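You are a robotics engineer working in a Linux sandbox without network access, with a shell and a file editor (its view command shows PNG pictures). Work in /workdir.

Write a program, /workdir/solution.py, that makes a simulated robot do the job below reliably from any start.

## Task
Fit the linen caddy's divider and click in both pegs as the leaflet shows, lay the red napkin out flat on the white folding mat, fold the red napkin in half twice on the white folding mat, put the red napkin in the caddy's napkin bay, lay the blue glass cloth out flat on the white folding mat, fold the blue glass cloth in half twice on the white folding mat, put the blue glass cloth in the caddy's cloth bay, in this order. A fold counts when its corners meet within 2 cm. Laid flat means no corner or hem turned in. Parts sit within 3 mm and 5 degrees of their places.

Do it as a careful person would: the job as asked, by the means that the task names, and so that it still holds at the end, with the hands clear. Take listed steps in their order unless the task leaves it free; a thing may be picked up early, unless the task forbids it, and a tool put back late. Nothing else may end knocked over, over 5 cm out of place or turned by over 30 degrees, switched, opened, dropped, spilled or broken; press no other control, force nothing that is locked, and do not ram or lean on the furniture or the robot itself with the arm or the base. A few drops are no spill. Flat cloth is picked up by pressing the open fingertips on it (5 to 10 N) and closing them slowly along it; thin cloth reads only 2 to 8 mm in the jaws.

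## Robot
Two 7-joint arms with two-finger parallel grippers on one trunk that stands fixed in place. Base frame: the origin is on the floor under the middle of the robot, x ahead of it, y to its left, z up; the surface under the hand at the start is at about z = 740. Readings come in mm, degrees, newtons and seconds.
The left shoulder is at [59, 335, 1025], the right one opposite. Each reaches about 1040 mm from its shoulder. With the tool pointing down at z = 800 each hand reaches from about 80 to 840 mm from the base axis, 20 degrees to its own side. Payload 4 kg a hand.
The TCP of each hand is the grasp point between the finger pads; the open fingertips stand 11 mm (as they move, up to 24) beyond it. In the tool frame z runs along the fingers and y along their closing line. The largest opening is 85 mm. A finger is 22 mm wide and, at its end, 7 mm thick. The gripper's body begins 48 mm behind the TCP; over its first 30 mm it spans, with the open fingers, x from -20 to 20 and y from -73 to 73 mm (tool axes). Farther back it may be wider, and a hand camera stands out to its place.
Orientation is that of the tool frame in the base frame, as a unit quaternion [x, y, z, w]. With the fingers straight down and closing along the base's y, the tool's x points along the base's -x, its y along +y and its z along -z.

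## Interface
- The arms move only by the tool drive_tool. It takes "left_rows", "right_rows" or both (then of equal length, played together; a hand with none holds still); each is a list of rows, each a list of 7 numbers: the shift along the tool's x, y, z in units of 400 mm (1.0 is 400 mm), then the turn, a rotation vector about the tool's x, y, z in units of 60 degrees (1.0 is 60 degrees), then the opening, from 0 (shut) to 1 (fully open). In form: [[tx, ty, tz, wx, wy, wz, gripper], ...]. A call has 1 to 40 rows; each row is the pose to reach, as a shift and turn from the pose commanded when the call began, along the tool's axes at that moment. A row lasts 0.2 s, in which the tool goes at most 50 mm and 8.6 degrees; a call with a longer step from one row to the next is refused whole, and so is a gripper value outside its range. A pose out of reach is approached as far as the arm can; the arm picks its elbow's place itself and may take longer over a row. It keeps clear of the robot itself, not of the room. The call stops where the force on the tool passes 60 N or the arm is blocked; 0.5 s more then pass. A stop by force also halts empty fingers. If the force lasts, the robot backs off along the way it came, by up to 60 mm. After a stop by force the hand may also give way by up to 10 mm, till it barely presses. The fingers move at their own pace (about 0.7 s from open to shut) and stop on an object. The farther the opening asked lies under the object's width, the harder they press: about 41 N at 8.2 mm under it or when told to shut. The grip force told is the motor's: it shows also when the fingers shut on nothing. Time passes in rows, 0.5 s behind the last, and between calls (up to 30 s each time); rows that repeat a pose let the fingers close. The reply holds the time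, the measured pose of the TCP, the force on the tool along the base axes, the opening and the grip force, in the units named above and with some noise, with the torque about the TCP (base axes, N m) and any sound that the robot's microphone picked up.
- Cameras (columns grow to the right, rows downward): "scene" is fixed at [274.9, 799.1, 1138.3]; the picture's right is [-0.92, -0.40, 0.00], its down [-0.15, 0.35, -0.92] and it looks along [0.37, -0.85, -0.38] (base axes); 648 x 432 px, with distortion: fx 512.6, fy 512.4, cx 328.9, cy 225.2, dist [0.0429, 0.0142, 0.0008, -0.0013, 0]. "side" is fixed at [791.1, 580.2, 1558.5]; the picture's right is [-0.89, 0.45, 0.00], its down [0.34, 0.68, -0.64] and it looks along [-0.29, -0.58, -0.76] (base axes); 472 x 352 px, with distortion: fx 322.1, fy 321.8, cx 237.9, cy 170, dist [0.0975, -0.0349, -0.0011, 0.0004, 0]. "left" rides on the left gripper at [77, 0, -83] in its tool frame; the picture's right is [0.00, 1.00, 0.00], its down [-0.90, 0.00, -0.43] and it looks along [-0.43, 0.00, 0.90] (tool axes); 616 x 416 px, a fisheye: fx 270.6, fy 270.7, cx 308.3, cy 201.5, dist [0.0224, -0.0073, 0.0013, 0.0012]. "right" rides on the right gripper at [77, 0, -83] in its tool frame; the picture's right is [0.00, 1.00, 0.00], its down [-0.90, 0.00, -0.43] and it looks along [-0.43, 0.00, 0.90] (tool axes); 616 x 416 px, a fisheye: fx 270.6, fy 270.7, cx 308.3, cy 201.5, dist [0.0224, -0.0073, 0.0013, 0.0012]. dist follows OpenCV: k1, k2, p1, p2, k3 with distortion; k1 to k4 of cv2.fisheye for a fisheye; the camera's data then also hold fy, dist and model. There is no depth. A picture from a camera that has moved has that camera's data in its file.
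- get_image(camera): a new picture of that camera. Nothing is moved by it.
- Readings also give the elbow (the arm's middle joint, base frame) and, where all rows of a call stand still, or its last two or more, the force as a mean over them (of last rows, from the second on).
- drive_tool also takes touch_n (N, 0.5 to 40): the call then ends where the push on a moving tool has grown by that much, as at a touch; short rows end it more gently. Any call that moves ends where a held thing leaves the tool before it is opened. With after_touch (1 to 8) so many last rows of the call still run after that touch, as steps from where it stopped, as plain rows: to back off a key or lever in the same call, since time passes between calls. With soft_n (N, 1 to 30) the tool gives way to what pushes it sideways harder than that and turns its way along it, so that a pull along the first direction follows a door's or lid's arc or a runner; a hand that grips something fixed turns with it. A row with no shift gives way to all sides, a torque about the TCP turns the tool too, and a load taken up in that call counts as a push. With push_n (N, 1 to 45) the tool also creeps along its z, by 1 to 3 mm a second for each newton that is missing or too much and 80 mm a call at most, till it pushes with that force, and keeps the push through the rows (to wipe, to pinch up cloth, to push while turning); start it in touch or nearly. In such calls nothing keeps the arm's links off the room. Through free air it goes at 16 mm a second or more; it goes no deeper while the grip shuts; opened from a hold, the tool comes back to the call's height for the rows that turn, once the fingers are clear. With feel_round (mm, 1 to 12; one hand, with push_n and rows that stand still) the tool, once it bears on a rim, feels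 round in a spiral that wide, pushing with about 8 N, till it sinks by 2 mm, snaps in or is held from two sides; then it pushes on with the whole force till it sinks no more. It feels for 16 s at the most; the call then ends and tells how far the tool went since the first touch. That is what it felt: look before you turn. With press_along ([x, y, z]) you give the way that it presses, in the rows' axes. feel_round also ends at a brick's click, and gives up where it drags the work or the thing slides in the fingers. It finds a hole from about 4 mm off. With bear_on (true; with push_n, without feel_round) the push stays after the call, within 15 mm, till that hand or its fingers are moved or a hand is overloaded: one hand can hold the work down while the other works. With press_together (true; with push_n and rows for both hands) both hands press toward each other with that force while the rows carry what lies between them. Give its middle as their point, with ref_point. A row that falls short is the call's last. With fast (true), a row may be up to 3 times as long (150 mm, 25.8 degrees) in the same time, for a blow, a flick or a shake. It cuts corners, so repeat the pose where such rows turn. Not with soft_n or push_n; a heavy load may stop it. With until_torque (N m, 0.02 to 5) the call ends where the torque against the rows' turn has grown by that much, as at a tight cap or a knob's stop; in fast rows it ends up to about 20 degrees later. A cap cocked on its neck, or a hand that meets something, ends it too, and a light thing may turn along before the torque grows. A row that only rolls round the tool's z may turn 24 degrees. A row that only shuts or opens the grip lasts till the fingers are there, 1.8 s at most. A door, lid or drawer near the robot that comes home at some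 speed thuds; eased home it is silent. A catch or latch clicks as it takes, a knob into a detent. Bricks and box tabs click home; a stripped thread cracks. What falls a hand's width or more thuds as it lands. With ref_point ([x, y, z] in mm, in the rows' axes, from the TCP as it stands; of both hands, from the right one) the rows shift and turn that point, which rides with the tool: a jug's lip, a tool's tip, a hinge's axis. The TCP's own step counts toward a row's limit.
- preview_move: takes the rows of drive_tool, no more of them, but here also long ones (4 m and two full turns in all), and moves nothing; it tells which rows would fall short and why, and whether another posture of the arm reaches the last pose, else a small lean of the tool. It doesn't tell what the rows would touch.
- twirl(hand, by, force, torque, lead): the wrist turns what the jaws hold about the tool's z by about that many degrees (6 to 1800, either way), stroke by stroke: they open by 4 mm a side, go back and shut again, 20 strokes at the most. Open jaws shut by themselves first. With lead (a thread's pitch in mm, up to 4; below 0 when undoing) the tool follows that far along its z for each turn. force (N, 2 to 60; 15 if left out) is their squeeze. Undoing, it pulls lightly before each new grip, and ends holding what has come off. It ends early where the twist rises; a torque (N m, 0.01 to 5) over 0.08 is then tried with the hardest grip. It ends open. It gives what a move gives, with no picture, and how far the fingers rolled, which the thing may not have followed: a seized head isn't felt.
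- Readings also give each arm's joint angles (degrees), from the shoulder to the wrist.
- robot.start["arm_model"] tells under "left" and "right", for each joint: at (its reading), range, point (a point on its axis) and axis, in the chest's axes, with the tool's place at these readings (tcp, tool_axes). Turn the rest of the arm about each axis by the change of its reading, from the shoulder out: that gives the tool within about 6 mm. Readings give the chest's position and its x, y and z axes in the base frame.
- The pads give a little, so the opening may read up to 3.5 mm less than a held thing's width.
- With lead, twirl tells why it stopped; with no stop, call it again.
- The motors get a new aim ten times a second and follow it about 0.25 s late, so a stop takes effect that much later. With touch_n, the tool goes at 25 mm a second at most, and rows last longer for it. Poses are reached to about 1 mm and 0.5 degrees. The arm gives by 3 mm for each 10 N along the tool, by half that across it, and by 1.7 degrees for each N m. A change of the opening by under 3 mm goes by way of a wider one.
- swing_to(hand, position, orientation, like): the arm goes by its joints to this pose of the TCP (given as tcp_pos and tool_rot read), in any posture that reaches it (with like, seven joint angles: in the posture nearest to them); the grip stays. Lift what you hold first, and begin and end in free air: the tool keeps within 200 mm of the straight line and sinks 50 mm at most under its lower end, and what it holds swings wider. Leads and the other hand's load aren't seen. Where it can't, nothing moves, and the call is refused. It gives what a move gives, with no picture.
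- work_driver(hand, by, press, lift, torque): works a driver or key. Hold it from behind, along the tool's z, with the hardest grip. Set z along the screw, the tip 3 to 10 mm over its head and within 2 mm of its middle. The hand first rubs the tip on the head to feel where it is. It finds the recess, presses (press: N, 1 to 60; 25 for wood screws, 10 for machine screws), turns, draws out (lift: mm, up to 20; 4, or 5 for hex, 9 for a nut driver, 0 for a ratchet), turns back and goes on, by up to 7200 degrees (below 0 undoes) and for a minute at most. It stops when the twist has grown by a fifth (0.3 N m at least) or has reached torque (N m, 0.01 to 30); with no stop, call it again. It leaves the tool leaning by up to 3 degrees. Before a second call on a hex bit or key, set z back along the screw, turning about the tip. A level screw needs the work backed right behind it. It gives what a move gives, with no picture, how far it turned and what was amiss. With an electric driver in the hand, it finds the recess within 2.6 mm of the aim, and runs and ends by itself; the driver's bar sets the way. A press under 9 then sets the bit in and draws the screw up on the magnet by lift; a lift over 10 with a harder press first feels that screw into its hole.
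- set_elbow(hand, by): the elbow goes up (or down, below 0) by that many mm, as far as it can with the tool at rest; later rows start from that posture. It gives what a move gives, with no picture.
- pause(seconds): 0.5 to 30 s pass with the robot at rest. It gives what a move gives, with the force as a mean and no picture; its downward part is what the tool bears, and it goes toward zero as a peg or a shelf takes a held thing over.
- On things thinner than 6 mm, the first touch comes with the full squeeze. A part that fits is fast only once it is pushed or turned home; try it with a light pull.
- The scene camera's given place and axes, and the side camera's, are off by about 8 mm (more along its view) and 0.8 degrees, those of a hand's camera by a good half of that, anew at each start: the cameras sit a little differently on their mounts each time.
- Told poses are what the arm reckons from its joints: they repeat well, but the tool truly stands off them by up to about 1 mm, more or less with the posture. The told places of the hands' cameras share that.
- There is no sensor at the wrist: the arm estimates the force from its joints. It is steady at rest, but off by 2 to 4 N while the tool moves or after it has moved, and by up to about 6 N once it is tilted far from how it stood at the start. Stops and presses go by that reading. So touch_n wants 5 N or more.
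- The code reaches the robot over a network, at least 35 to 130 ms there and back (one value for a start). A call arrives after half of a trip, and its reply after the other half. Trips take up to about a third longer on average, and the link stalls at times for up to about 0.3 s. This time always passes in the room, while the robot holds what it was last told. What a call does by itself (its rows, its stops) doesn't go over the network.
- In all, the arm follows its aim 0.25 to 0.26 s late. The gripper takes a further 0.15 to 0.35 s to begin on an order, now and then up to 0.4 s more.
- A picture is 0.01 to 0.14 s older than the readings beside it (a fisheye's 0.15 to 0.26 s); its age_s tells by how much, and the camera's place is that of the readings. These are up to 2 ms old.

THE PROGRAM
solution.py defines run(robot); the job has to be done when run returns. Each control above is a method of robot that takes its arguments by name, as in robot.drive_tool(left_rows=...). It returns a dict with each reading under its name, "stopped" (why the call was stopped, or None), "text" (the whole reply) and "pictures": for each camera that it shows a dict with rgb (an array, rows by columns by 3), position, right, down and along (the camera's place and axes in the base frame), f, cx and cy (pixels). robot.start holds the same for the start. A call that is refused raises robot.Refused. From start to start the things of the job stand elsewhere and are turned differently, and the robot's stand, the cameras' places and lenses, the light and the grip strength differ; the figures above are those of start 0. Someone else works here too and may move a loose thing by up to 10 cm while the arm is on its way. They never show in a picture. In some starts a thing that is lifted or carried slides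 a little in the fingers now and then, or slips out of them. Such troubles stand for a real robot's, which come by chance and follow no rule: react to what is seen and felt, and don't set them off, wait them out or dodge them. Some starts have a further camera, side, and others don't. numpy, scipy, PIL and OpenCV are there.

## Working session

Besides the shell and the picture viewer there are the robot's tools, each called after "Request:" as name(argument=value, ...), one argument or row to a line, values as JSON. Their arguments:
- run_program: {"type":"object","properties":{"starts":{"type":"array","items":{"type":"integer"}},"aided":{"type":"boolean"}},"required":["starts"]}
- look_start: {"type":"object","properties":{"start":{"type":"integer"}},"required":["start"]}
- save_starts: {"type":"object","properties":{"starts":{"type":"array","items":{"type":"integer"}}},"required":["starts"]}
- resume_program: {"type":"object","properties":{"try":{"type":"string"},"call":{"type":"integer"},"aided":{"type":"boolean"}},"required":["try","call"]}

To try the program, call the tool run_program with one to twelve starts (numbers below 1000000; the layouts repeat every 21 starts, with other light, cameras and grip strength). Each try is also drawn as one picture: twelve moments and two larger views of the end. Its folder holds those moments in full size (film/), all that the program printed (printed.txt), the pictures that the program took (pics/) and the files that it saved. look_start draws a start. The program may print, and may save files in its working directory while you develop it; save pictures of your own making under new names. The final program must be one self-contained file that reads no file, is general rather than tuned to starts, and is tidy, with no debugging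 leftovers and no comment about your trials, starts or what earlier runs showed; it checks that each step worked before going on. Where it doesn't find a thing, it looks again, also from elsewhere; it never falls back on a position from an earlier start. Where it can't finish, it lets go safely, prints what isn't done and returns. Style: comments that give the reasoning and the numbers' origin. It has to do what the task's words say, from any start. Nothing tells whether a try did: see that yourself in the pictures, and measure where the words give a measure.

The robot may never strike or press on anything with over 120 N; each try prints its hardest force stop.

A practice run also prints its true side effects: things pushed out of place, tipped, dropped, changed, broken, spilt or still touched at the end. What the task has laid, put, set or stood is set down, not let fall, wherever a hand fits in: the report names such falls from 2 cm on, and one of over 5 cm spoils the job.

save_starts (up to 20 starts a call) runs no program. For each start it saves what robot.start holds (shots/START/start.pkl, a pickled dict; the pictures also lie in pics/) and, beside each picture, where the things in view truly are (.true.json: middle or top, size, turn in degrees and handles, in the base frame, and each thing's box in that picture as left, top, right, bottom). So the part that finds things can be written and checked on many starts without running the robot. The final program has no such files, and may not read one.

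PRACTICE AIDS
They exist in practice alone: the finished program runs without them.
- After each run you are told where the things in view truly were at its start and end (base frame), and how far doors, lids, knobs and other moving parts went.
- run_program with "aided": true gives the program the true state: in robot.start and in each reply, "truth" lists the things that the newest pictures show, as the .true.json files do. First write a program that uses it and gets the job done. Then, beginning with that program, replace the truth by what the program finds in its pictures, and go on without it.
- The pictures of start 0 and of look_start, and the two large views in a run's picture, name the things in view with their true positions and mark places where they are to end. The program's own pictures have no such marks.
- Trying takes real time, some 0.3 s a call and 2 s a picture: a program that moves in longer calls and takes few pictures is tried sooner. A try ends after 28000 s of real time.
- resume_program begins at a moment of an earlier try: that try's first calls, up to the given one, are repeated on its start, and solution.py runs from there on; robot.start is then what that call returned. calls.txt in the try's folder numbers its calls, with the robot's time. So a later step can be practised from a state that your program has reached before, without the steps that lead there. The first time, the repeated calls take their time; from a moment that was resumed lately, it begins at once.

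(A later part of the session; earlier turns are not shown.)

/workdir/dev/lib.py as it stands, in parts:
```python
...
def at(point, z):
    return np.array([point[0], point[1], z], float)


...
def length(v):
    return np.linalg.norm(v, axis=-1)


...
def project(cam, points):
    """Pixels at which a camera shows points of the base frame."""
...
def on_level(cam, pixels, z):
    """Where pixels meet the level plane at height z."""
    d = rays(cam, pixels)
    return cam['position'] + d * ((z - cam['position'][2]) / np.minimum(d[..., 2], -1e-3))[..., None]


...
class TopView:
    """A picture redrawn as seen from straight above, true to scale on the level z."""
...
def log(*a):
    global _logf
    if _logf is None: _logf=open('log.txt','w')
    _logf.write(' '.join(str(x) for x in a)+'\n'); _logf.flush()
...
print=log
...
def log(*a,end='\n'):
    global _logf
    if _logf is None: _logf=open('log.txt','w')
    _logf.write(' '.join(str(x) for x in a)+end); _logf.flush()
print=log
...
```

View /workdir/view/a.png

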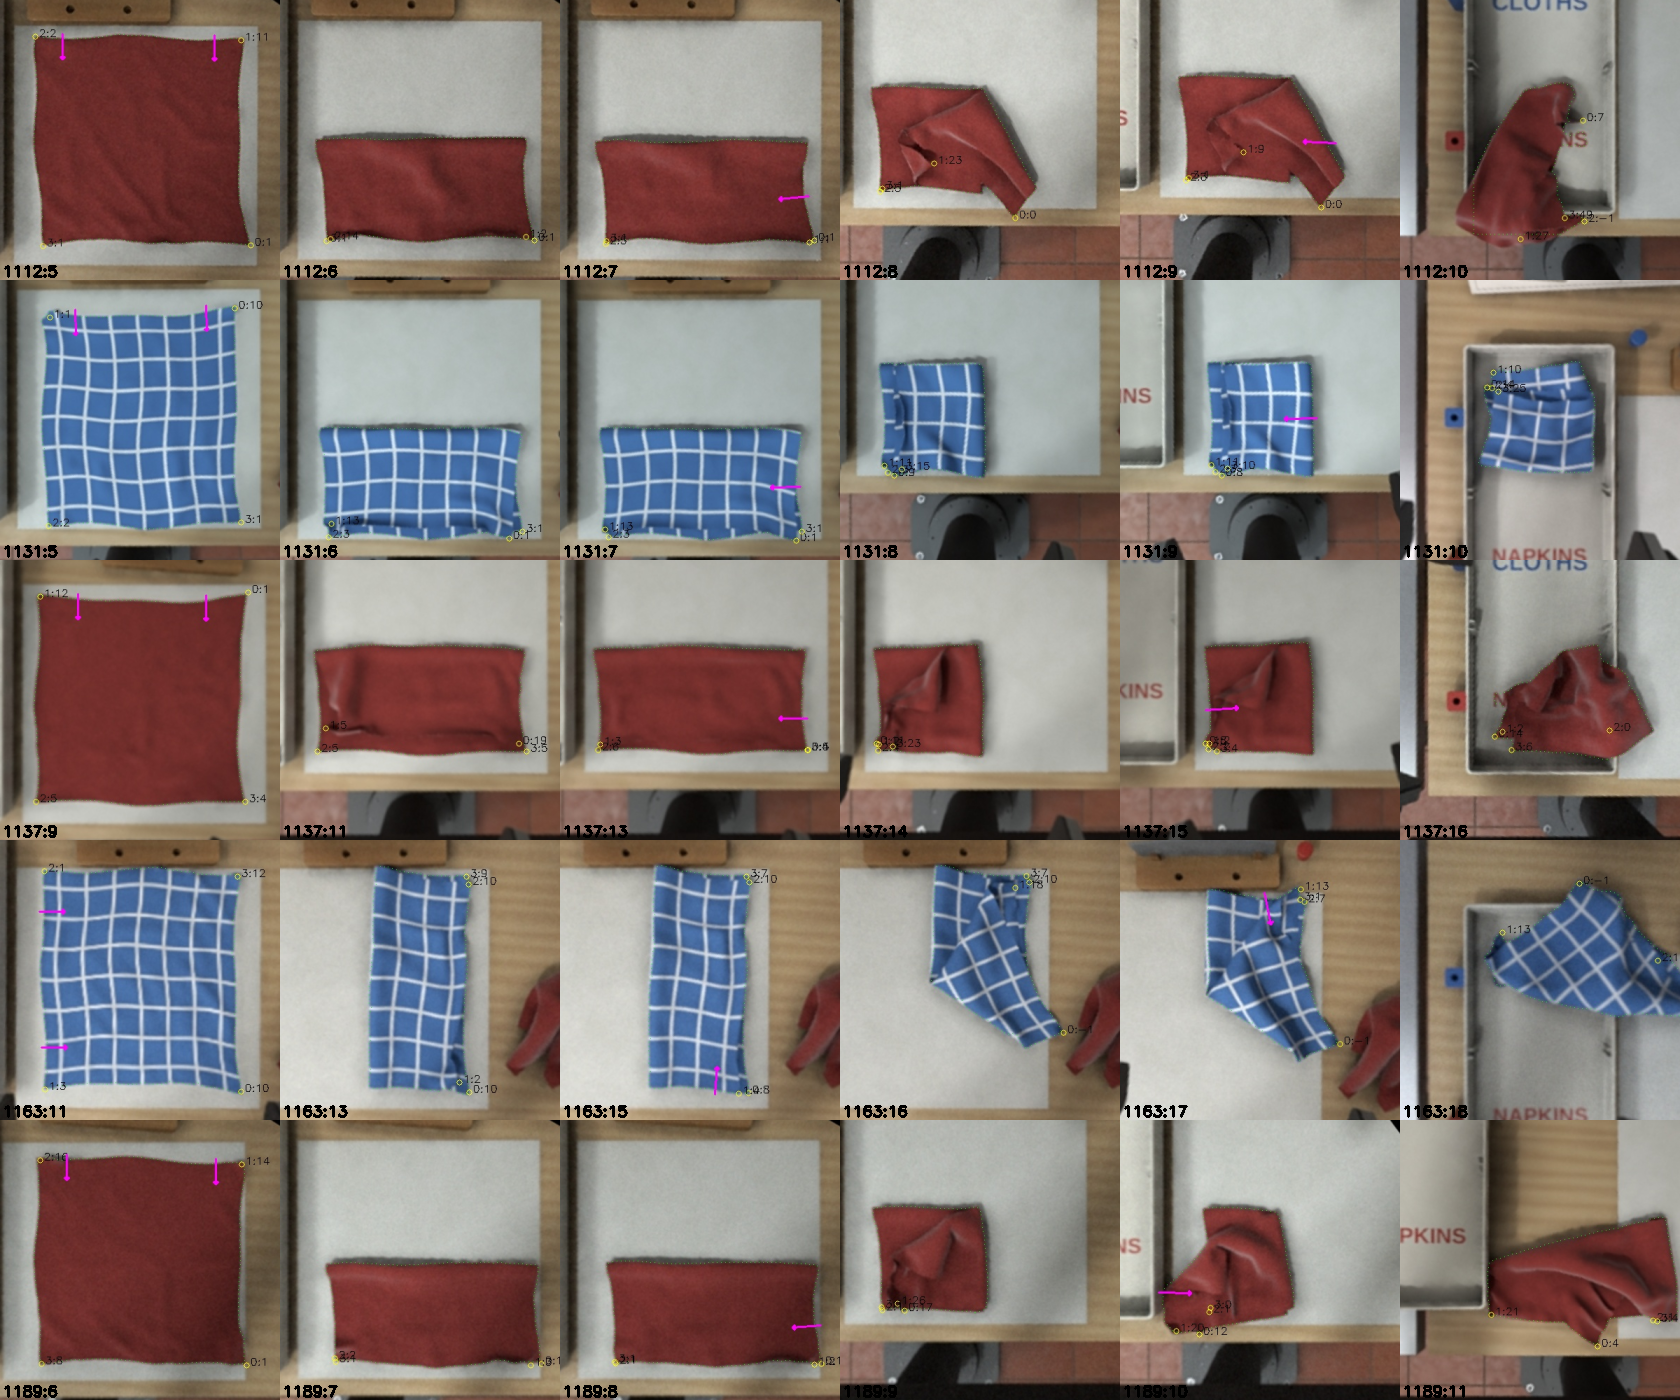

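```bash
cd /workdir; for d in runs/04[0-8]_*; do if grep -q -i 'stow' $d/log.txt 2>/dev/null; then echo "== $d $(grep -o "'stow': '[a-z]*'" $d/log.txt | head -1)"; grep -E '^TWICE|^STOWED|stow depth' $d/log.txt | cut -c1-200; sed -n '/stow options/,$p' $d/log.txt | grep -E '^  pinched' | cut -c1-200; fi; done | head -120; python3 - <<'E'
import pickle,glob
d=pickle.load(open('/workdir/runs/049_start1131/look09.pkl','rb')); print(d['truth'])
E
```

```text
== runs/044_start496 
TWICE t=275 sides [139, 133, 134, 179] SPREAD xy 17 3d 23 [[-5, 6], [9, -4], [1, -1], [-5, -1]] z [22, 9, 1, 15] top 46
STOWED t=314 sides [114, 266, 110, 271] SPREAD xy 249 3d 249 [[-78, 81], [-57, 64], [8, -86], [127, -60]] z [7, 15, 4, 16] top 63 in bay [ -81. -191.] [127.  68.]
  pinched [('l', 'W84', 0, 'lean-4', 6.4, 3.9)]  l:c1[-6, 0, 20]
== runs/045_start506 'stow': 'spine'
== runs/045_start528 'stow': 'spine'
== runs/045_start552 'stow': 'spine'
TWICE t=315 sides [161, 135, 168, 152] SPREAD xy 52 3d 53 [[-2, 5], [30, -1], [-22, 5], [-6, -10]] z [1, 14, 23, 1] top 25
STOWED t=351 sides [158, 118, 174, 137] SPREAD xy 51 3d 51 [[12, 0], [2, 23], [-18, -23], [4, -1]] z [2, 16, 16, 3] top 45 in bay [-95. -85.] [47. 94.]
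  pinched [('l', 'W60', 5, 'lean0', 8.7, 8.4)]  l:c1[-20, -87, -7]
== runs/045_start575 'stow': 'closed'
== runs/045_start601 'stow': 'closed'
== runs/045_start627 'stow': 'closed'
== runs/045_start650 'stow': 'loose'
== runs/045_start653 'stow': 'loose'
== runs/045_start675 'stow': 'loose'
TWICE t=353 sides [154, 142, 131, 172] SPREAD xy 69 3d 73 [[-24, 18], [-2, 13], [2, 0], [25, -31]] z [5, 1, 1, 27] top 27
  stow depth loose 28
STOWED t=391 sides [152, 157, 121, 153] SPREAD xy 88 3d 94 [[32, 19], [12, -3], [6, -4], [-50, -11]] z [15, 12, 11, 47] top 47 in bay [-100.  -74.] [81. 70.]
  pinched [('l', 'W85', 0, 'lean-3', 2.9, 2.9)]  l:c2[0, 0, 3]
== runs/045_start699 'stow': 'diag'
== runs/045_start722 'stow': 'diag'
== runs/045_start748 'stow': 'diag'
== runs/048_start1000 'stow': 'spine'
TWICE t=422 sides [165, 146, 143, 158] SPREAD xy 38 3d 38 [[-16, -11], [22, -4], [2, 5], [-8, 9]] z [3, 1, 18, 12] top 33
STOWED t=461 sides [171, 143, 136, 148] SPREAD xy 30 3d 37 [[-3, 17], [2, -13], [-8, -6], [8, 3]] z [3, 8, 31, 25] top 46 in bay [-66. -68.] [103.  77.]
  pinched [('l', 'W58', 'lean0', 5.5)]  l:c1[-29, -82, -19]
== runs/048_start758 'stow': 'spine'
== runs/048_start780 'stow': 'spine'
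== runs/048_start804 'stow': 'spine'
== runs/048_start827 'stow': 'spine'
== runs/048_start853 'stow': 'spine'
== runs/048_start879 'stow': 'spine'
TWICE t=228 sides [153, 150, 156, 140] SPREAD xy 187 3d 187 [[96, -90], [-16, 36], [-48, 30], [-32, 26]] z [18, 13, 1, 1] top 38
STOWED t=268 sides [161, 163, 155, 123] SPREAD xy 180 3d 182 [[-76, -102], [29, 32], [31, 44], [17, 26]] z [25, 16, 3, 3] top 43 in bay [-69. -84.] [96. 75.]
  pinched [('l', 'W58', 'lean0', 7.2)]  l:c0[72, 11, 20]
== runs/048_start902 'stow': 'spine'
TWICE t=258 sides [136, 152, 142, 168] SPREAD xy 94 3d 94 [[23, -58], [-14, 17], [-16, 7], [7, 35]] z [7, 0, 16, 2] top 28
STOWED t=302 sides [146, 169, 158, 137] SPREAD xy 44 3d 44 [[-18, -8], [19, -16], [2, 0], [-4, 22]] z [3, 2, 15, 3] top 33 in bay [-95. -80.] [62. 81.]
  pinched [('l', 'W44', 'lean0', 3.6)]  l:c0[-40, -5, -2]
== runs/048_start905 'stow': 'spine'
== runs/048_start927 'stow': 'spine'
== runs/048_start951 'stow': 'spine'
== runs/048_start974 'stow': 'spine'
{'name': 'blue glass cloth', 'centre': [408.0, 26.0, 747.0], 'corners': [[330.0, 95.0, 745.0], [326.0, -42.0, 749.0], [482.0, -40.0, 754.0], [486.0, 105.0, 743.0]], 'top_z': 765.0, 'own_corners': [[325.0, 86.0, 750.0], [340.0, 101.0, 753.0], [330.0, 95.0, 745.0], [335.0, 78.0, 752.0]], 'lies_open': 0.27}
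```

```bash
cd /workdir; for r in 049_start1032 049_start1084 049_start1131 048_start1000 048_start902 045_start552; do echo "== $r"; sed -n '/stow options/,$p' runs/$r/log.txt | grep -E 'TRUTH|pinched|stow opt' | cut -c1-200; done; for r in 1084 1112 1131 1137 1189; do grep -E 'smoothed|^ONCE|^TWICE' runs/049_start$r/log.txt | cut -c1-170; done
```

```text
== 049_start1032
  stow options [(18.0, 0), (0.0, 90), (3.0, 180), (48.0, -90)] 90
  pinched [('l', 'W46', 'lean0', 3.5)]  l:c3[-60, 104, -19]
  TRUTH pinched t=300 [[-113, -174, 1], [-102, -176, 5], [-114, -175, 13], [-103, -164, 8]] open 0.22 top 40 d [11, 14, 16, 15, 12, 12]
  TRUTH above bay t=306 [[53, 218, 48], [76, 186, 60], [71, 179, 59], [73, 181, 75]] open 0.08 top 210 d [41, 8, 16, 49, 44, 16]
  TRUTH down t=311 [[65, 220, 3], [92, 198, 22], [65, 202, 18], [65, 217, 15]] open 0.23 top 45 d [39, 27, 15, 12, 23, 33]
  TRUTH  t=317 [[65, 220, 3], [92, 199, 22], [65, 203, 18], [66, 224, 14]] open 0.26 top 44 d [39, 27, 21, 11, 22, 36]
== 049_start1084
  stow options [(18.0, 0), (6.0, 90), (3.0, 180), (25.0, -90)] -80
  pinched [('l', 'W46', 'lean0', 4.1)]  l:c2[-46, -90, -25]
  TRUTH pinched t=302 [[-128, 174, 6], [-175, 141, 1], [-136, 147, 1], [-135, 149, 1]] open 0.24 top 42 d [57, 39, 2, 26, 28, 40]
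  TRUTH above bay t=308 [[248, 351, 62], [254, 358, 54], [222, 348, 51], [234, 349, 71]] open 0.09 top 204 d [12, 33, 23, 16, 28, 27]
  TRUTH down t=312 [[223, 353, 13], [230, 362, 22], [201, 340, 3], [208, 341, 15]] open 0.24 top 41 d [14, 41, 13, 19, 27, 31]
  TRUTH  t=319 [[225, 351, 18], [209, 364, 15], [200, 340, 3], [210, 340, 12]] open 0.27 top 30 d [20, 28, 13, 19, 31, 24]
== 049_start1131
  stow options [(18.0, 0), (11.0, 90), (4.0, 180), (25.0, -90)] -89
  pinched [('l', 'W46', 'lean0', 8.4)]  l:c3[-66, -82, -14]
  TRUTH pinched t=297 [[-168, 125, 8], [-154, 143, 10], [-167, 129, 3], [-159, 117, 10]] open 0.23 top 43 d [22, 20, 16, 12, 6, 26]
  TRUTH above bay t=303 [[242, 360, 79], [225, 351, 60], [211, 356, 59], [253, 345, 88]] open 0.1 top 204 d [27, 14, 52, 20, 37, 40]
  TRUTH down t=307 [[192, 368, 10], [203, 355, 9], [182, 357, 4], [194, 351, 19]] open 0.21 top 40 d [17, 21, 20, 19, 16, 14]
  TRUTH  t=320 [[183, 364, 14], [204, 355, 10], [182, 357, 4], [177, 348, 25]] open 0.25 top 37 d [23, 22, 23, 20, 12, 31]
== 048_start1000
  stow options [(18.0, 0), (13.0, 90), (3.0, -180), (25.0, -90)] -92
  pinched [('l', 'W58', 'lean0', 5.5)]  l:c1[-29, -82, -19]
  TRUTH pinched t=446 [[-131, 140, 4], [-91, 139, 1], [-119, 155, 21], [-124, 160, 11]] open 0.23 top 46 d [40, 37, 12, 22, 25, 40]
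  TRUTH above bay t=452 [[242, 358, 84], [238, 327, 73], [265, 339, 74], [259, 349, 64]] open 0.1 top 209 d [33, 29, 15, 27, 31, 31]
  TRUTH down t=455 [[204, 364, 3], [209, 333, 8], [199, 340, 32], [215, 349, 26]] open 0.23 top 45 d [31, 26, 19, 29, 37, 24]
  TRUTH  t=461 [[204, 364, 3], [209, 334, 8], [199, 341, 31], [215, 350, 25]] open 0.24 top 46 d [30, 26, 19, 28, 36, 24]
== 048_start902
  stow options [(4.0, 0), (9.0, 90), (19.0, 180), (26.0, -90)] -96
  pinched [('l', 'W44', 'lean0', 3.6)]  l:c0[-40, -5, -2]
  TRUTH pinched t=282 [[-98, 93, 9], [-132, 162, 0], [-131, 159, 21], [-109, 187, -1]] open 0.21 top 34 d [77, 21, 41, 95, 74, 33]
  TRUTH above bay t=287 [[-149, 237, 43], [-110, 225, 71], [-143, 228, 65], [-135, 250, 28]] open 0.09 top 196 d [49, 33, 43, 24, 24, 55]
  TRUTH down t=291 [[-144, 229, 4], [-110, 222, 2], [-124, 238, 16], [-133, 260, 3]] open 0.23 top 33 d [34, 25, 27, 32, 25, 44]
  TRUTH  t=302 [[-147, 230, 3], [-110, 222, 2], [-127, 238, 15], [-133, 260, 3]] open 0.25 top 33 d [37, 26, 25, 33, 24, 44]
== 045_start552
  stow options [(6.0, 0), (8.0, 90), (19.0, -180), (27.0, -90)] -89
  pinched [('l', 'W60', 5, 'lean0', 8.7, 8.4)]  l:c1[-20, -87, -7]
  TRUTH pinched t=333 [[-140, 163, 1], [-107, 163, 13], [-163, 173, 14], [-143, 150, 0]] open 0.23 top 39 d [35, 56, 33, 13, 28, 40]
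  TRUTH above bay t=338 [[-143, 242, 45], [-158, 269, 70], [-182, 236, 51], [-153, 238, 62]] open 0.11 top 189 d [39, 45, 31, 20, 39, 32]
  TRUTH down t=341 [[-118, 254, 3], [-124, 274, 18], [-147, 231, 20], [-127, 253, 3]] open 0.21 top 46 d [25, 48, 34, 9, 40, 25]
  TRUTH  t=351 [[-118, 254, 2], [-128, 277, 16], [-149, 231, 16], [-127, 253, 3]] open 0.23 top 45 d [28, 50, 33, 9, 41, 27]
  smoothed -23 [('l', 'lean0', 'z-0.5', 71.2, [5.0, -6.0, 8.0]), ('r', 'lean0', 'z-0.5', 71.6, [-4.0, 4.0, 9.0])] 
  smoothed -17 [('l', 'lean0', 'z-4.7', 84.8, [-1.0, -2.0, 3.0]), ('r', 'lean-7', 'z-1.4', 71.2, [4.0, 5.0, 8.0])] 
ONCE t=218 sides [137, 303, 142, 310] ERR [((0, 1), [12, -11, 4]), ((3, 2), [-7, 10, -2])] z [1, 5, 1, 3] top 15
  smoothed -13 [('l', 'lean0', 'z0.5', 70.4, [-1.0, -4.0, 7.0]), ('r', 'lean-11', 'z-1.4', 72.1, [4.0, 5.0, 7.0])] 
ONCE t=236 sides [135, 304, 138, 311] ERR [((0, 1), [9, -12, 3]), ((3, 2), [-4, 1, -2])] z [1, 4, 1, 3] top 16
TWICE t=266 sides [143, 143, 163, 150] SPREAD xy 24 3d 31 [[3, 2], [14, 5], [-9, -1], [-8, -5]] z [15, 21, 1, 3] top 37
  smoothed -11 [('l', 'lean0', 'z1.3', 69.5, [-1.0, -2.0, 7.0])] 
TWICE t=285 sides [160, 152, 150, 127] SPREAD xy 53 3d 54 [[16, 15], [-32, -7], [7, -2], [8, -6]] z [9, 0, 1, 3] top 46
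  smoothed -24 [('l', 'lean0', 'z-0.6', 70.7, [2.0, -3.0, 7.0]), ('r', 'lean0', 'z-2.1', 75.9, [-8.0, 1.0, 14.0])] 
  smoothed -20 [('l', 'lean0', 'z-0.9', 71.3, [-4.0, -1.0, 9.0]), ('r', 'lean-3', 'z-1.2', 71.6, [2.0, 3.0, 9.0])] 
ONCE t=205 sides [138, 292, 143, 291] ERR [((0, 1), [5, 12, 1]), ((3, 2), [3, -6, 13])] z [1, 2, 14, 1] top 20
  smoothed -20 [('l', 'lean0', 'z-0.2', 70.7, [2.0, -1.0, 8.0]), ('r', 'lean-3', 'z-1.4', 71.3, [0.0, 2.0, 8.0])] 
ONCE t=224 sides [144, 291, 139, 292] ERR [((0, 1), [-3, 7, 0]), ((3, 2), [-4, 1, 4])] z [1, 1, 5, 1] top 21
TWICE t=247 sides [222, 179, 239, 144] SPREAD xy 197 3d 197 [[-40, -125], [38, -9], [-2, 68], [2, 65]] z [0, 23, 5, 1] top 28
  smoothed -12 [('l', 'lean0', 'z-0.3', 71.3, [3.0, -1.0, 8.0])] 
TWICE t=267 sides [226, 180, 242, 144] SPREAD xy 197 3d 197 [[-40, -123], [39, -12], [-1, 70], [2, 66]] z [0, 9, 3, 1] top 28
  smoothed -23 [('l', 'lean0', 'z-1.7', 72.0, [1.0, 0.0, 9.0]), ('r', 'lean0', 'z-1.1', 72.5, [-1.0, -1.0, 11.0])] 
  smoothed -23 [('l', 'lean0', 'z-0.6', 72.0, [-5.0, 2.0, 11.0]), ('r', 'lean0', 'z-1.8', 71.3, [5.0, 4.0, 9.0])] 
ONCE t=219 sides [277, 150, 279, 153] ERR [((0, 3), [10, -19, 0]), ((1, 2), [-19, 4, -10])] z [1, 13, 3, 1] top 16
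  smoothed -22 [('l', 'lean0', 'z-0.9', 71.5, [-1.0, -1.0, 8.0]), ('r', 'lean0', 'z-1.6', 72.7, [4.0, 2.0, 7.0])] 
ONCE t=236 sides [279, 144, 282, 154] ERR [((0, 3), [13, -8, 0]), ((1, 2), [-11, -5, -10])] z [1, 13, 3, 1] top 16
TWICE t=266 sides [157, 145, 160, 149] SPREAD xy 25 3d 26 [[-7, -3], [7, 11], [-3, 6], [2, -14]] z [9, 11, 3, 15] top 23
  smoothed -12 [('r', 'lean0', 'z0.7', 71.5, [1.0, -4.0, 9.0])] 
TWICE t=279 sides [158, 147, 161, 149] SPREAD xy 24 3d 24 [[-8, -4], [8, 11], [-2, 5], [2, -12]] z [8, 11, 3, 10] top 23
  smoothed -17 [('l', 'lean0', 'z-0.5', 71.2, [-5.0, -1.0, 9.0]), ('r', 'lean-7', 'z-1.7', 71.2, [1.0, 4.0, 7.0])] 
  smoothed -17 [('l', 'lean-7', 'z-1.5', 71.6, [1.0, -3.0, 6.0]), ('r', 'lean0', 'z-0.8', 71.6, [-5.0, 4.0, 9.0])] 
ONCE t=240 sides [142, 287, 146, 295] ERR [((0, 3), [-11, -11, -14]), ((1, 2), [-33, 12, 0])] z [19, 5, 5, 5] top 23
  smoothed -13 [('l', 'lean-3', 'z-0.7', 70.8, [1.0, -2.0, 8.0]), ('r', 'lean-7', 'z-1.0', 71.2, [0.0, 1.0, 9.0])] 
ONCE t=261 sides [142, 288, 142, 299] ERR [((0, 3), [0, 1, -1]), ((1, 2), [-8, 3, 3])] z [5, 3, 6, 4] top 16
TWICE t=293 sides [148, 142, 157, 150] SPREAD xy 23 3d 29 [[4, 7], [3, 4], [-6, 5], [0, -16]] z [11, 2, 4, 23] top 37
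  smoothed -12 [('r', 'lean0', 'z-0.2', 71.2, [2.0, -3.0, 9.0])] 
TWICE t=306 sides [150, 142, 160, 152] SPREAD xy 19 3d 20 [[5, 6], [5, 1], [-3, 2], [-6, -10]] z [8, 2, 2, 4] top 38
  smoothed -17 [('l', 'lean0', 'z-0.3', 70.7, [-2.0, -1.0, 9.0]), ('r', 'lean-7', 'z-1.3', 70.7, [0.0, 3.0, 6.0])] 
  smoothed -24 [('l', 'lean0', 'z-2.0', 71.8, [3.0, -2.0, 9.0]), ('r', 'lean0', 'z-1.2', 72.1, [-4.0, 1.0, 12.0])] 
ONCE t=215 sides [140, 290, 133, 289] ERR [((0, 1), [-2, 15, 2]), ((3, 2), [5, 1, 1])] z [1, 3, 2, 1] top 19
  smoothed -17 [('l', 'lean0', 'z0.0', 70.3, [2.0, -1.0, 8.0]), ('r', 'lean-7', 'z-0.8', 71.0, [0.0, 1.0, 6.0])] 
ONCE t=231 sides [290, 134, 291, 146] ERR [((0, 1), [-1, 10, 1]), ((3, 2), [-2, -1, 0])] z [1, 2, 1, 1] top 17
TWICE t=261 sides [147, 151, 148, 153] SPREAD xy 33 3d 37 [[-4, -19], [6, -9], [-3, 13], [1, 14]] z [17, 26, 1, 1] top 35
  smoothed -12 [('l', 'lean0', 'z-0.6', 70.7, [4.0, -1.0, 6.0])] 
TWICE t=276 sides [176, 220, 151, 189] SPREAD xy 59 3d 62 [[-19, -1], [-14, 32], [13, -15], [19, -17]] z [12, 20, 1, 0] top 35
```

```bash
cd /workdir; cat dev/fake.py dev/t10.py; sed -n '/^class Caddy/,/^def /p' src/40_find.py
```

```text
"""A kinematic stand-in for the robot: checks that the planning code runs, and the poses' slack."""
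import sys,pickle; sys.path.insert(0,'/workdir/dev')
import numpy as np, lib
from lib import *
from truths import truth as true_things
print=lib.print=lib._print
VERB=[True]
class Api:
    Refused=KeyError
    def __init__(s,start):
        s.start=pickle.load(open('/workdir/shots/%d/start.pkl'%start,'rb')); s.st=dict(s.start); s.worst=(1e9,1e9); s.bot=None
    def drive_tool(s,left_rows=None,right_rows=None,**k):
        P={}
        for h,rows in (('left',left_rows),('right',right_rows)):
            p,R=np.array(s.st[h+'_tcp_pos']),Rotation.from_quat(s.st[h+'_tool_rot']).as_matrix()
            if rows is None: P[h]=[(p,R)]*40; continue
            P[h]=[(p+R@np.array(r[:3])*400,R@Rotation.from_rotvec(np.radians(np.array(r[3:6])*60)).as_matrix()) for r in rows]
            s.st[h+'_tcp_pos']=P[h][-1][0].tolist(); s.st[h+'_tool_rot']=Rotation.from_matrix(P[h][-1][1]).as_quat().tolist(); s.st[h+'_opening']=max(rows[-1][6]*85,2)
        sl=min(s.bot.arm[h].slack(*q) for h in P for q in P[h]); g=min(s.bot.gap(a,b) for a,b in zip(P['left'],P['right']))
        if sl<-10 and VERB[0]:
            import traceback
            h,k=min(((h,k) for h in P for k in range(len(P[h]))),key=lambda a:s.bot.arm[a[0]].slack(*P[a[0]][a[1]]))
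            y,l=yaw_and_lean(P[h][k][1]); print('   slack',round(sl),h,k,len(P[h]),P[h][k][0].round(),round(y),l[:2].round(),[f.name+':%d'%f.lineno for f in traceback.extract_stack()[-5:-2]],s.bot.arm[h].posture(*P[h][k]).round())
        s.worst=(min(s.worst[0],sl),min(s.worst[1],g)); s.st['time_s']+=0.5+0.2*len(left_rows or right_rows)
        return dict(s.st,stopped=None)
    def preview_move(s,**k): return dict(text='every row is in reach')
    def pause(s,seconds): return dict(s.st,stopped=None)
def fake(start):
    api=Api(start); b=Bench(api); api.bot=b.bot; t=true_things(start)
    b.mat=np.array(t['white folding mat']['top']); b.mat_axes=np.eye(3)
    b.caddy=Caddy(b.mat+[-61,399.2,38],b.mat+[139,399.2,38]); h=b.mat+[207,0,0]
    b.holder=[(h-[0,75,0],h+[0,75,0],35,HOLDER_TOP)]; b.colour='red'
    b.bot.raise_elbows=lambda hands:False; b.bot.wound=lambda h:False; home(b); return b,api
def home(b):
    api=b.bot.api
    for h,pose in (('left',b.bot.parked('left')),('right',b.bot.viewing('right',b.mat,330))):
        api.st[h+'_tcp_pos']=pose[0].tolist(); api.st[h+'_tool_rot']=Rotation.from_matrix(pose[1]).as_quat().tolist()
    b.bot.state.update(api.st); api.worst=(1e9,1e9)
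def rect(b,x0,x1,y0,y1):
    c=[b.on_mat(*p,744) for p in ((x0,y0),(x1,y0),(x1,y1),(x0,y1))]
    return Outline(np.concatenate([np.linspace(c[k-1],c[k],100,endpoint=False) for k in range(4)]),True)

lib.mark=lambda *a:print('MOVE',a[1])
lib.stretch=lambda b,l:length(b.bot.tips('left')-b.bot.tips('right'))
from fake import *
import time
lib.print=lambda *a,**k: LOG.append(' '.join(map(str,a)))
for s in map(int,sys.argv[1:]):
    b,api=fake(s); print('=====',s,b.mat[:2].round()); size=CLOTH_SIDES['red']
    def step(name,f):
        global LOG
        LOG=[]; home(b); t=time.time(); t0=api.st['time_s']
        try: r=f()
        except Setback as e: r=None; print('SETBACK',e)
        print(name,'cpu %.1f sim %.0f'%(time.time()-t,api.st['time_s']-t0),np.round(api.worst),' | '.join(l.strip()[:150] for l in LOG if 'q hover' not in l)); return r
    o=rect(b,-145,145,-145,145); c=o.corners()[0]
    step('flip',lambda:spread_once(b,o,size,sides(o,c),None,[]))
    step('smooth',lambda:smooth(b,[(k-62*unit(k-c.mean(0)),unit(k-c.mean(0))) for k in c]))
    w=step('fold1',lambda:first_fold(b,o))
    box={180:(-145,0,-145,145),0:(0,145,-145,145),90:(-145,145,0,145),270:(-145,145,-145,0)}
    r1=box[round(bearing(w))%360]; o=rect(b,*r1); w2=step('fold2',lambda:second_fold(b,o,w))
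    r2=box[round(bearing(w2))%360]; o=rect(b,*[(max,min)[k%2](r1[k],r2[k]) for k in range(4)])
    for col in ('red','blue'): step('stow',lambda:stow(b,col,o,w,w2))
class Caddy:
    """The caddy's frame, from its red and blue socket. x runs from red to blue, y toward the sockets."""

    def __init__(self, red, blue):
        self.x = unit(at(blue - red, 0))
        self.y = np.cross(UP, self.x)
        self.middle = at((red + blue) / 2 - SOCKET_ASIDE * self.y, CADDY_FLOOR)

    def socket(self, colour):
        return at(self.middle + SOCKET_ASIDE * self.y + self.x * SOCKET_ALONG * (1 if colour == 'blue' else -1), CADDY_RIM)

    def bay(self, colour):
        """Napkins go beside the red socket and cloths beside the blue one, as the floor's lettering says."""
        return self.middle + self.x * BAY_ALONG * (1 if colour == 'blue' else -1)

    def local(self, points):
        return (np.asarray(points) - self.middle) @ np.array([self.x, self.y, UP]).T

    def obstacles(self):
        corners = [self.middle + 194.5 * a * self.x + 97.5 * b * self.y for a, b in ((-1, -1), (1, -1), (1, 1), (-1, 1))]
        return [(corners[k - 1], corners[k], 2, CADDY_RIM) for k in range(4)] + [
            (self.middle - 94 * self.y, self.middle + 94 * self.y, 3, CADDY_FLOOR + 50)] + [
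            (self.socket(colour), self.socket(colour), 15, CADDY_RIM + 20) for colour in ('red', 'blue')]


def find_caddy(pictures, centre, half, pegged=()):
```

```bash
cd /workdir; cat > dev/folds.py <<'E'
"""folds.py BATCH: layer offsets after each fold, from the TRUTH lines"""
import sys,glob,re,json,numpy as np
for f in sorted(glob.glob('/workdir/runs/%s_*/log.txt'%sys.argv[1])):
    flat=None; last=None; out=[]
    for l in open(f):
        m=re.search(r'TRUTH.*t=\d+ (\[\[.*?\]\])',l)
        if m: last=np.array(json.loads(m.group(1)),float)
        if l.startswith('CHECKPOINT flat'): flat=last
        if l.startswith('ONCE') and flat is not None:
            mv=np.linalg.norm((last-flat)[:,:2],axis=1); top=np.argsort(-mv)[:2]; bot=[k for k in range(4) if k not in top]
            way=(last-flat)[top].mean(0)*[1,1,0]; way/=np.linalg.norm(way); s=''
            for t in top:
                b=min(bot,key=lambda b:np.linalg.norm(last[b]-last[t])); o=[k for k in bot if k!=b][0]; u=(last[o]-last[b])*[1,1,0]; u/=np.linalg.norm(u)
                d=last[t]-last[b]; s+=' (ahead %3.0f in %3.0f z %2.0f/%2.0f bot moved %3.0f %3.0f)'%(d@way,d@u,last[t,2],last[b,2],(last-flat)[b]@way,(last-flat)[b]@u)
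            out.append(s+' hem %.0f->%.0f bottom %.0f'%(np.linalg.norm(flat[top[0]]-flat[top[1]]),np.linalg.norm(last[top[0]]-last[top[1]]),np.linalg.norm(last[bot[0]]-last[bot[1]])))
    print(f.split('/')[-2]); [print('  ',s) for s in out]
E
python3 dev/folds.py 049
```

```text
049_start1010
    (ahead  13 in  20 z 10/ 1 bot moved  -0  -1) (ahead -14 in  15 z 10/ 2 bot moved   0   0) hem 288->267 bottom 300
    (ahead  32 in  37 z  1/ 1 bot moved  -1   0) (ahead -22 in -13 z  6/ 1 bot moved   0   0) hem 288->281 bottom 299
049_start1032
    (ahead   4 in   9 z  4/ 9 bot moved  -5  -2) (ahead -43 in  15 z 16/ 1 bot moved  -0   1) hem 295->290 bottom 310
    (ahead   5 in   7 z  4/ 8 bot moved  -5  -3) (ahead -22 in   1 z 19/ 1 bot moved  -0   1) hem 295->304 bottom 311
049_start1058
049_start1084
    (ahead  12 in  11 z  1/ 5 bot moved  -2  -0) (ahead  -7 in  10 z  3/ 1 bot moved   0   0) hem 309->288 bottom 309
    (ahead   9 in  12 z  1/ 4 bot moved   3  -1) (ahead  -4 in   1 z  3/ 1 bot moved   0   0) hem 309->297 bottom 310
049_start1112
    (ahead  -3 in   6 z 14/ 1 bot moved   0   0) (ahead  -5 in  12 z  2/ 1 bot moved   0   0) hem 293->278 bottom 296
    (ahead   4 in  -1 z  5/ 1 bot moved   0   0) (ahead   3 in   7 z  1/ 1 bot moved   0   0) hem 293->290 bottom 296
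049_start1131
    (ahead  10 in  19 z  1/ 1 bot moved  -3  -2) (ahead -19 in   5 z 13/ 3 bot moved   0   0) hem 263->254 bottom 276
    (ahead  13 in   8 z  1/ 1 bot moved  -3  -1) (ahead -11 in  -5 z 13/ 3 bot moved   0   0) hem 263->273 bottom 275
049_start1137
    (ahead -11 in  11 z 19/ 5 bot moved   0   0) (ahead -33 in  12 z  5/ 5 bot moved   0   0) hem 296->276 bottom 298
    (ahead  -0 in  -1 z  5/ 4 bot moved   0   0) (ahead  -8 in   3 z  3/ 6 bot moved   0   0) hem 296->296 bottom 298
049_start1163
    (ahead   3 in  11 z 10/ 9 bot moved   1  -1) (ahead -14 in  14 z  2/10 bot moved   0   0) hem 311->282 bottom 307
    (ahead   4 in   8 z 10/ 7 bot moved   2  -1) (ahead -14 in  -1 z  4/ 8 bot moved   0  -1) hem 311->301 bottom 308
049_start1189
    (ahead   2 in  15 z  3/ 1 bot moved   1  -0) (ahead  -5 in  -1 z  2/ 1 bot moved   0  -1) hem 287->279 bottom 293
    (ahead   2 in   1 z  1/ 1 bot moved   0  -2) (ahead   1 in  10 z  2/ 1 bot moved   1  -0) hem 287->283 bottom 294
049_start1217
    (ahead -11 in   1 z 20/ 6 bot moved  -1  -0) (ahead -13 in  21 z  2/ 5 bot moved  -3  -1) hem 300->284 bottom 305
    (ahead  20 in   6 z  4/ 3 bot moved   0  -1) (ahead -14 in  21 z  3/ 2 bot moved  -3   2) hem 300->278 bottom 303
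049_start1224
    (ahead   7 in  35 z  1/ 4 bot moved   1  -0) (ahead -97 in  -0 z 20/24 bot moved  -4  -5) hem 297->272 bottom 285
    (ahead  10 in  25 z  2/ 3 bot moved   1  -1) (ahead -97 in  -5 z 24/26 bot moved  -8  -2) hem 297->284 bottom 283
049_start1252
    (ahead -14 in  -4 z 10/ 2 bot moved  -1   0) (ahead -14 in  13 z 17/ 0 bot moved   0   0) hem 298->285 bottom 294
    (ahead -16 in  -6 z  2/ 1 bot moved  -1   0) (ahead  -6 in   7 z  7/ 0 bot moved  -0  -1) hem 298->294 bottom 295
```

```bash
cd /workdir; ls runs/*/close_* 2>/dev/null | head -30; ls runs/*/jaw*.pkl | wc -l; python3 - <<'E'
import sys; sys.path.insert(0,'dev')
from lib import *
import lib
ims=[]
for r,k in (('1112',7),('1137',13),('1189',8),('1137',15),('1010',11),('1252',12)):
    d=pickle.load(open('runs/049_start%s/look%02d.pkl'%(r,k),'rb')); cam=d['cam']; c=np.array(d['truth']['own_corners'])
    ctr=c.mean(0); v=TopView(cam,at(ctr,744),180,744,0.6); im=v.rgb[::-1,::-1].astype(float)
    g=im[...,0]; g=(g-ndimage.gaussian_filter(g,25))*5+128; g=cv2.cvtColor(np.clip(g,0,255).astype(np.uint8),cv2.COLOR_GRAY2BGR); n=len(g)-1
    for p in c: cv2.circle(g,(int(n-(p[1]-v.origin[1])/0.6),int(n-(p[0]-v.origin[0])/0.6)),3,(0,0,255),1)
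    ims.append(g[50:450])
cv2.imwrite('view/a.png',np.vstack([np.hstack(ims[:3]),np.hstack(ims[3:])]))
E
```

```text
runs/041_start496/close_c0.png
runs/041_start496/close_c3.png
runs/041_start496/close_jleft.png
runs/041_start496/close_jright.png
runs/042_start496/close_c0.png
runs/042_start496/close_c3.png
runs/042_start496/close_jleft.png
runs/042_start496/close_jright.png
runs/043_start496/close_0.png
runs/043_start496/close_1.png
runs/043_start496/close_2.png
runs/043_start496/close_3.png
runs/043_start496/close_4.png
runs/043_start496/close_5.png
runs/043_start496/close_6.png
runs/043_start496/close_7.png
runs/048_start1000/close_once.pkl
runs/048_start1000/close_twice.pkl
runs/048_start827/close_once.pkl
runs/048_start879/close_once.pkl
runs/048_start879/close_twice.pkl
runs/048_start902/close_once.pkl
runs/048_start902/close_twice.pkl
runs/048_start951/close_once.pkl
128
```

View /workdir/view/a.png

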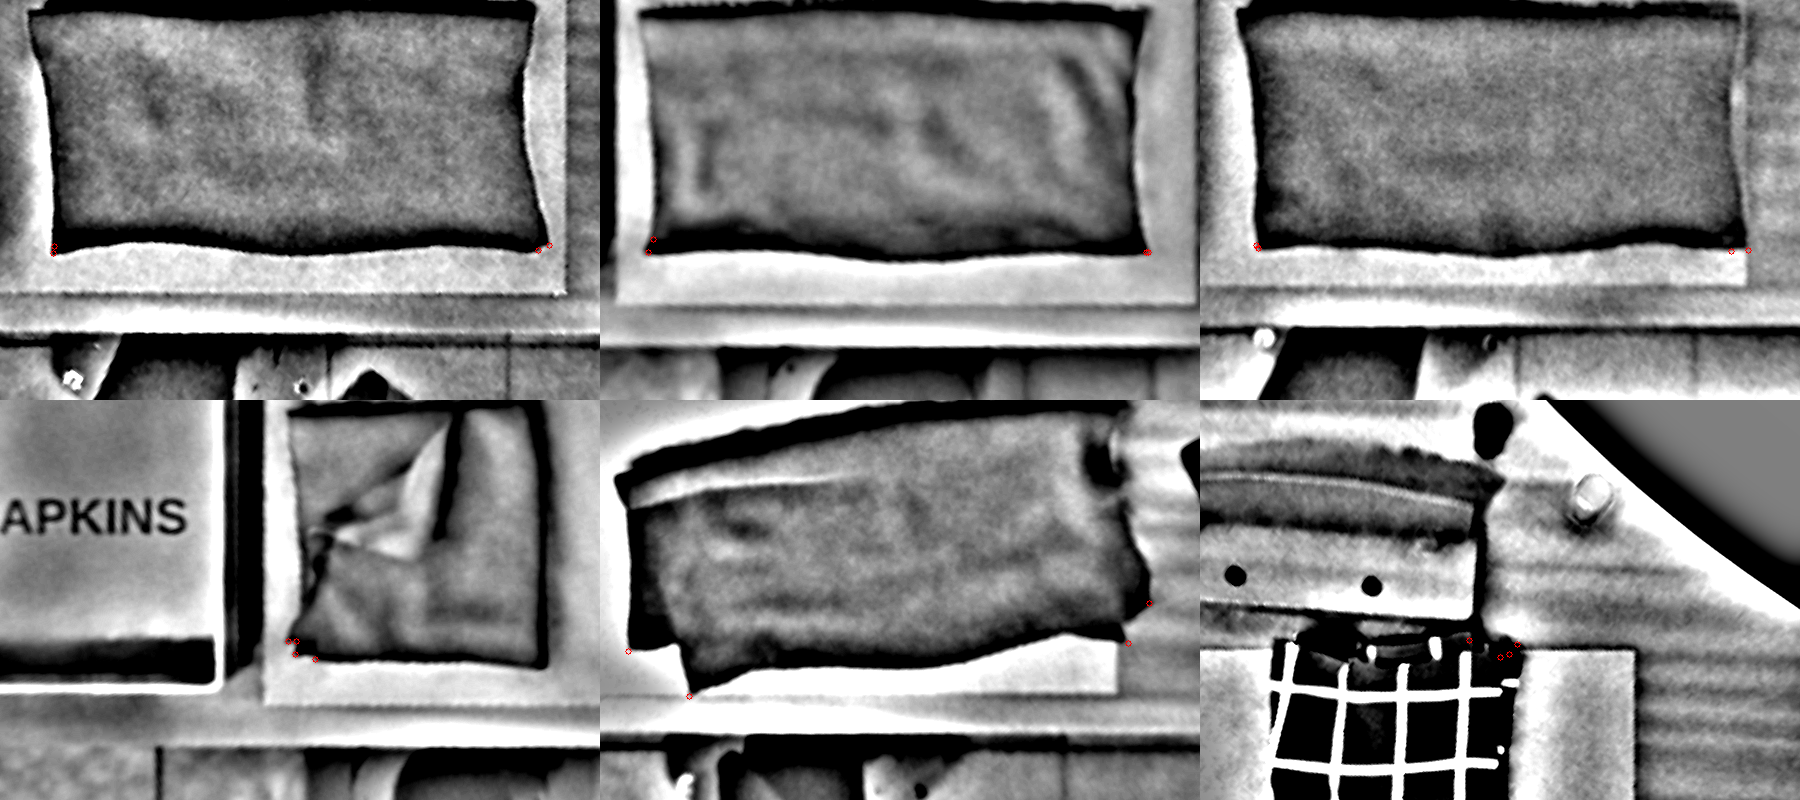

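```bash
cd /workdir; python3 - <<'E'
import sys,glob; sys.path.insert(0,'dev')
from lib import *
ims=[];im2=[]
for f in sorted(glob.glob('runs/048*/close_*.pkl')):
    d=pickle.load(open(f,'rb')); cam=d['cam']; c=d['corners']; p=d['point']; k=length((c-p)[:,:2]).argmin()
    v=TopView(cam,at(c[k],744),70,745,0.35); im=np.ascontiguousarray(v.rgb[::-1,::-1,::-1]); n=len(im)-1
    ch=im[...,2 if d['colour']=='red' else 0].astype(float); m=(im.max(2).astype(float)-im.min(2))>0.35*im.max(2)
    mu=np.median(ch[m]) if m.any() else 128
    g=cv2.cvtColor(np.clip((ndimage.gaussian_filter(ch,1.5)/mu-1)*400+140,0,255).astype(np.uint8),cv2.COLOR_GRAY2BGR)
    for q in c:
        e=on_level(cam,project(cam,q),745); px=(int(n-(e[1]-v.origin[1])/0.35),int(n-(e[0]-v.origin[0])/0.35))
        for a in (im,g): cv2.circle(a,px,3,(0,255,255),1); cv2.putText(a,'%d'%(q[2]-742),(px[0]+5,px[1]),0,0.45,(0,160,0),1)
    ims.append(cv2.resize(im,(238,238),interpolation=cv2.INTER_AREA)); im2.append(cv2.resize(g,(238,238),interpolation=cv2.INTER_AREA))
cv2.imwrite('view/a.png',np.vstack([np.hstack(ims),np.hstack(im2)]))
E
```

```text
(no output)
```

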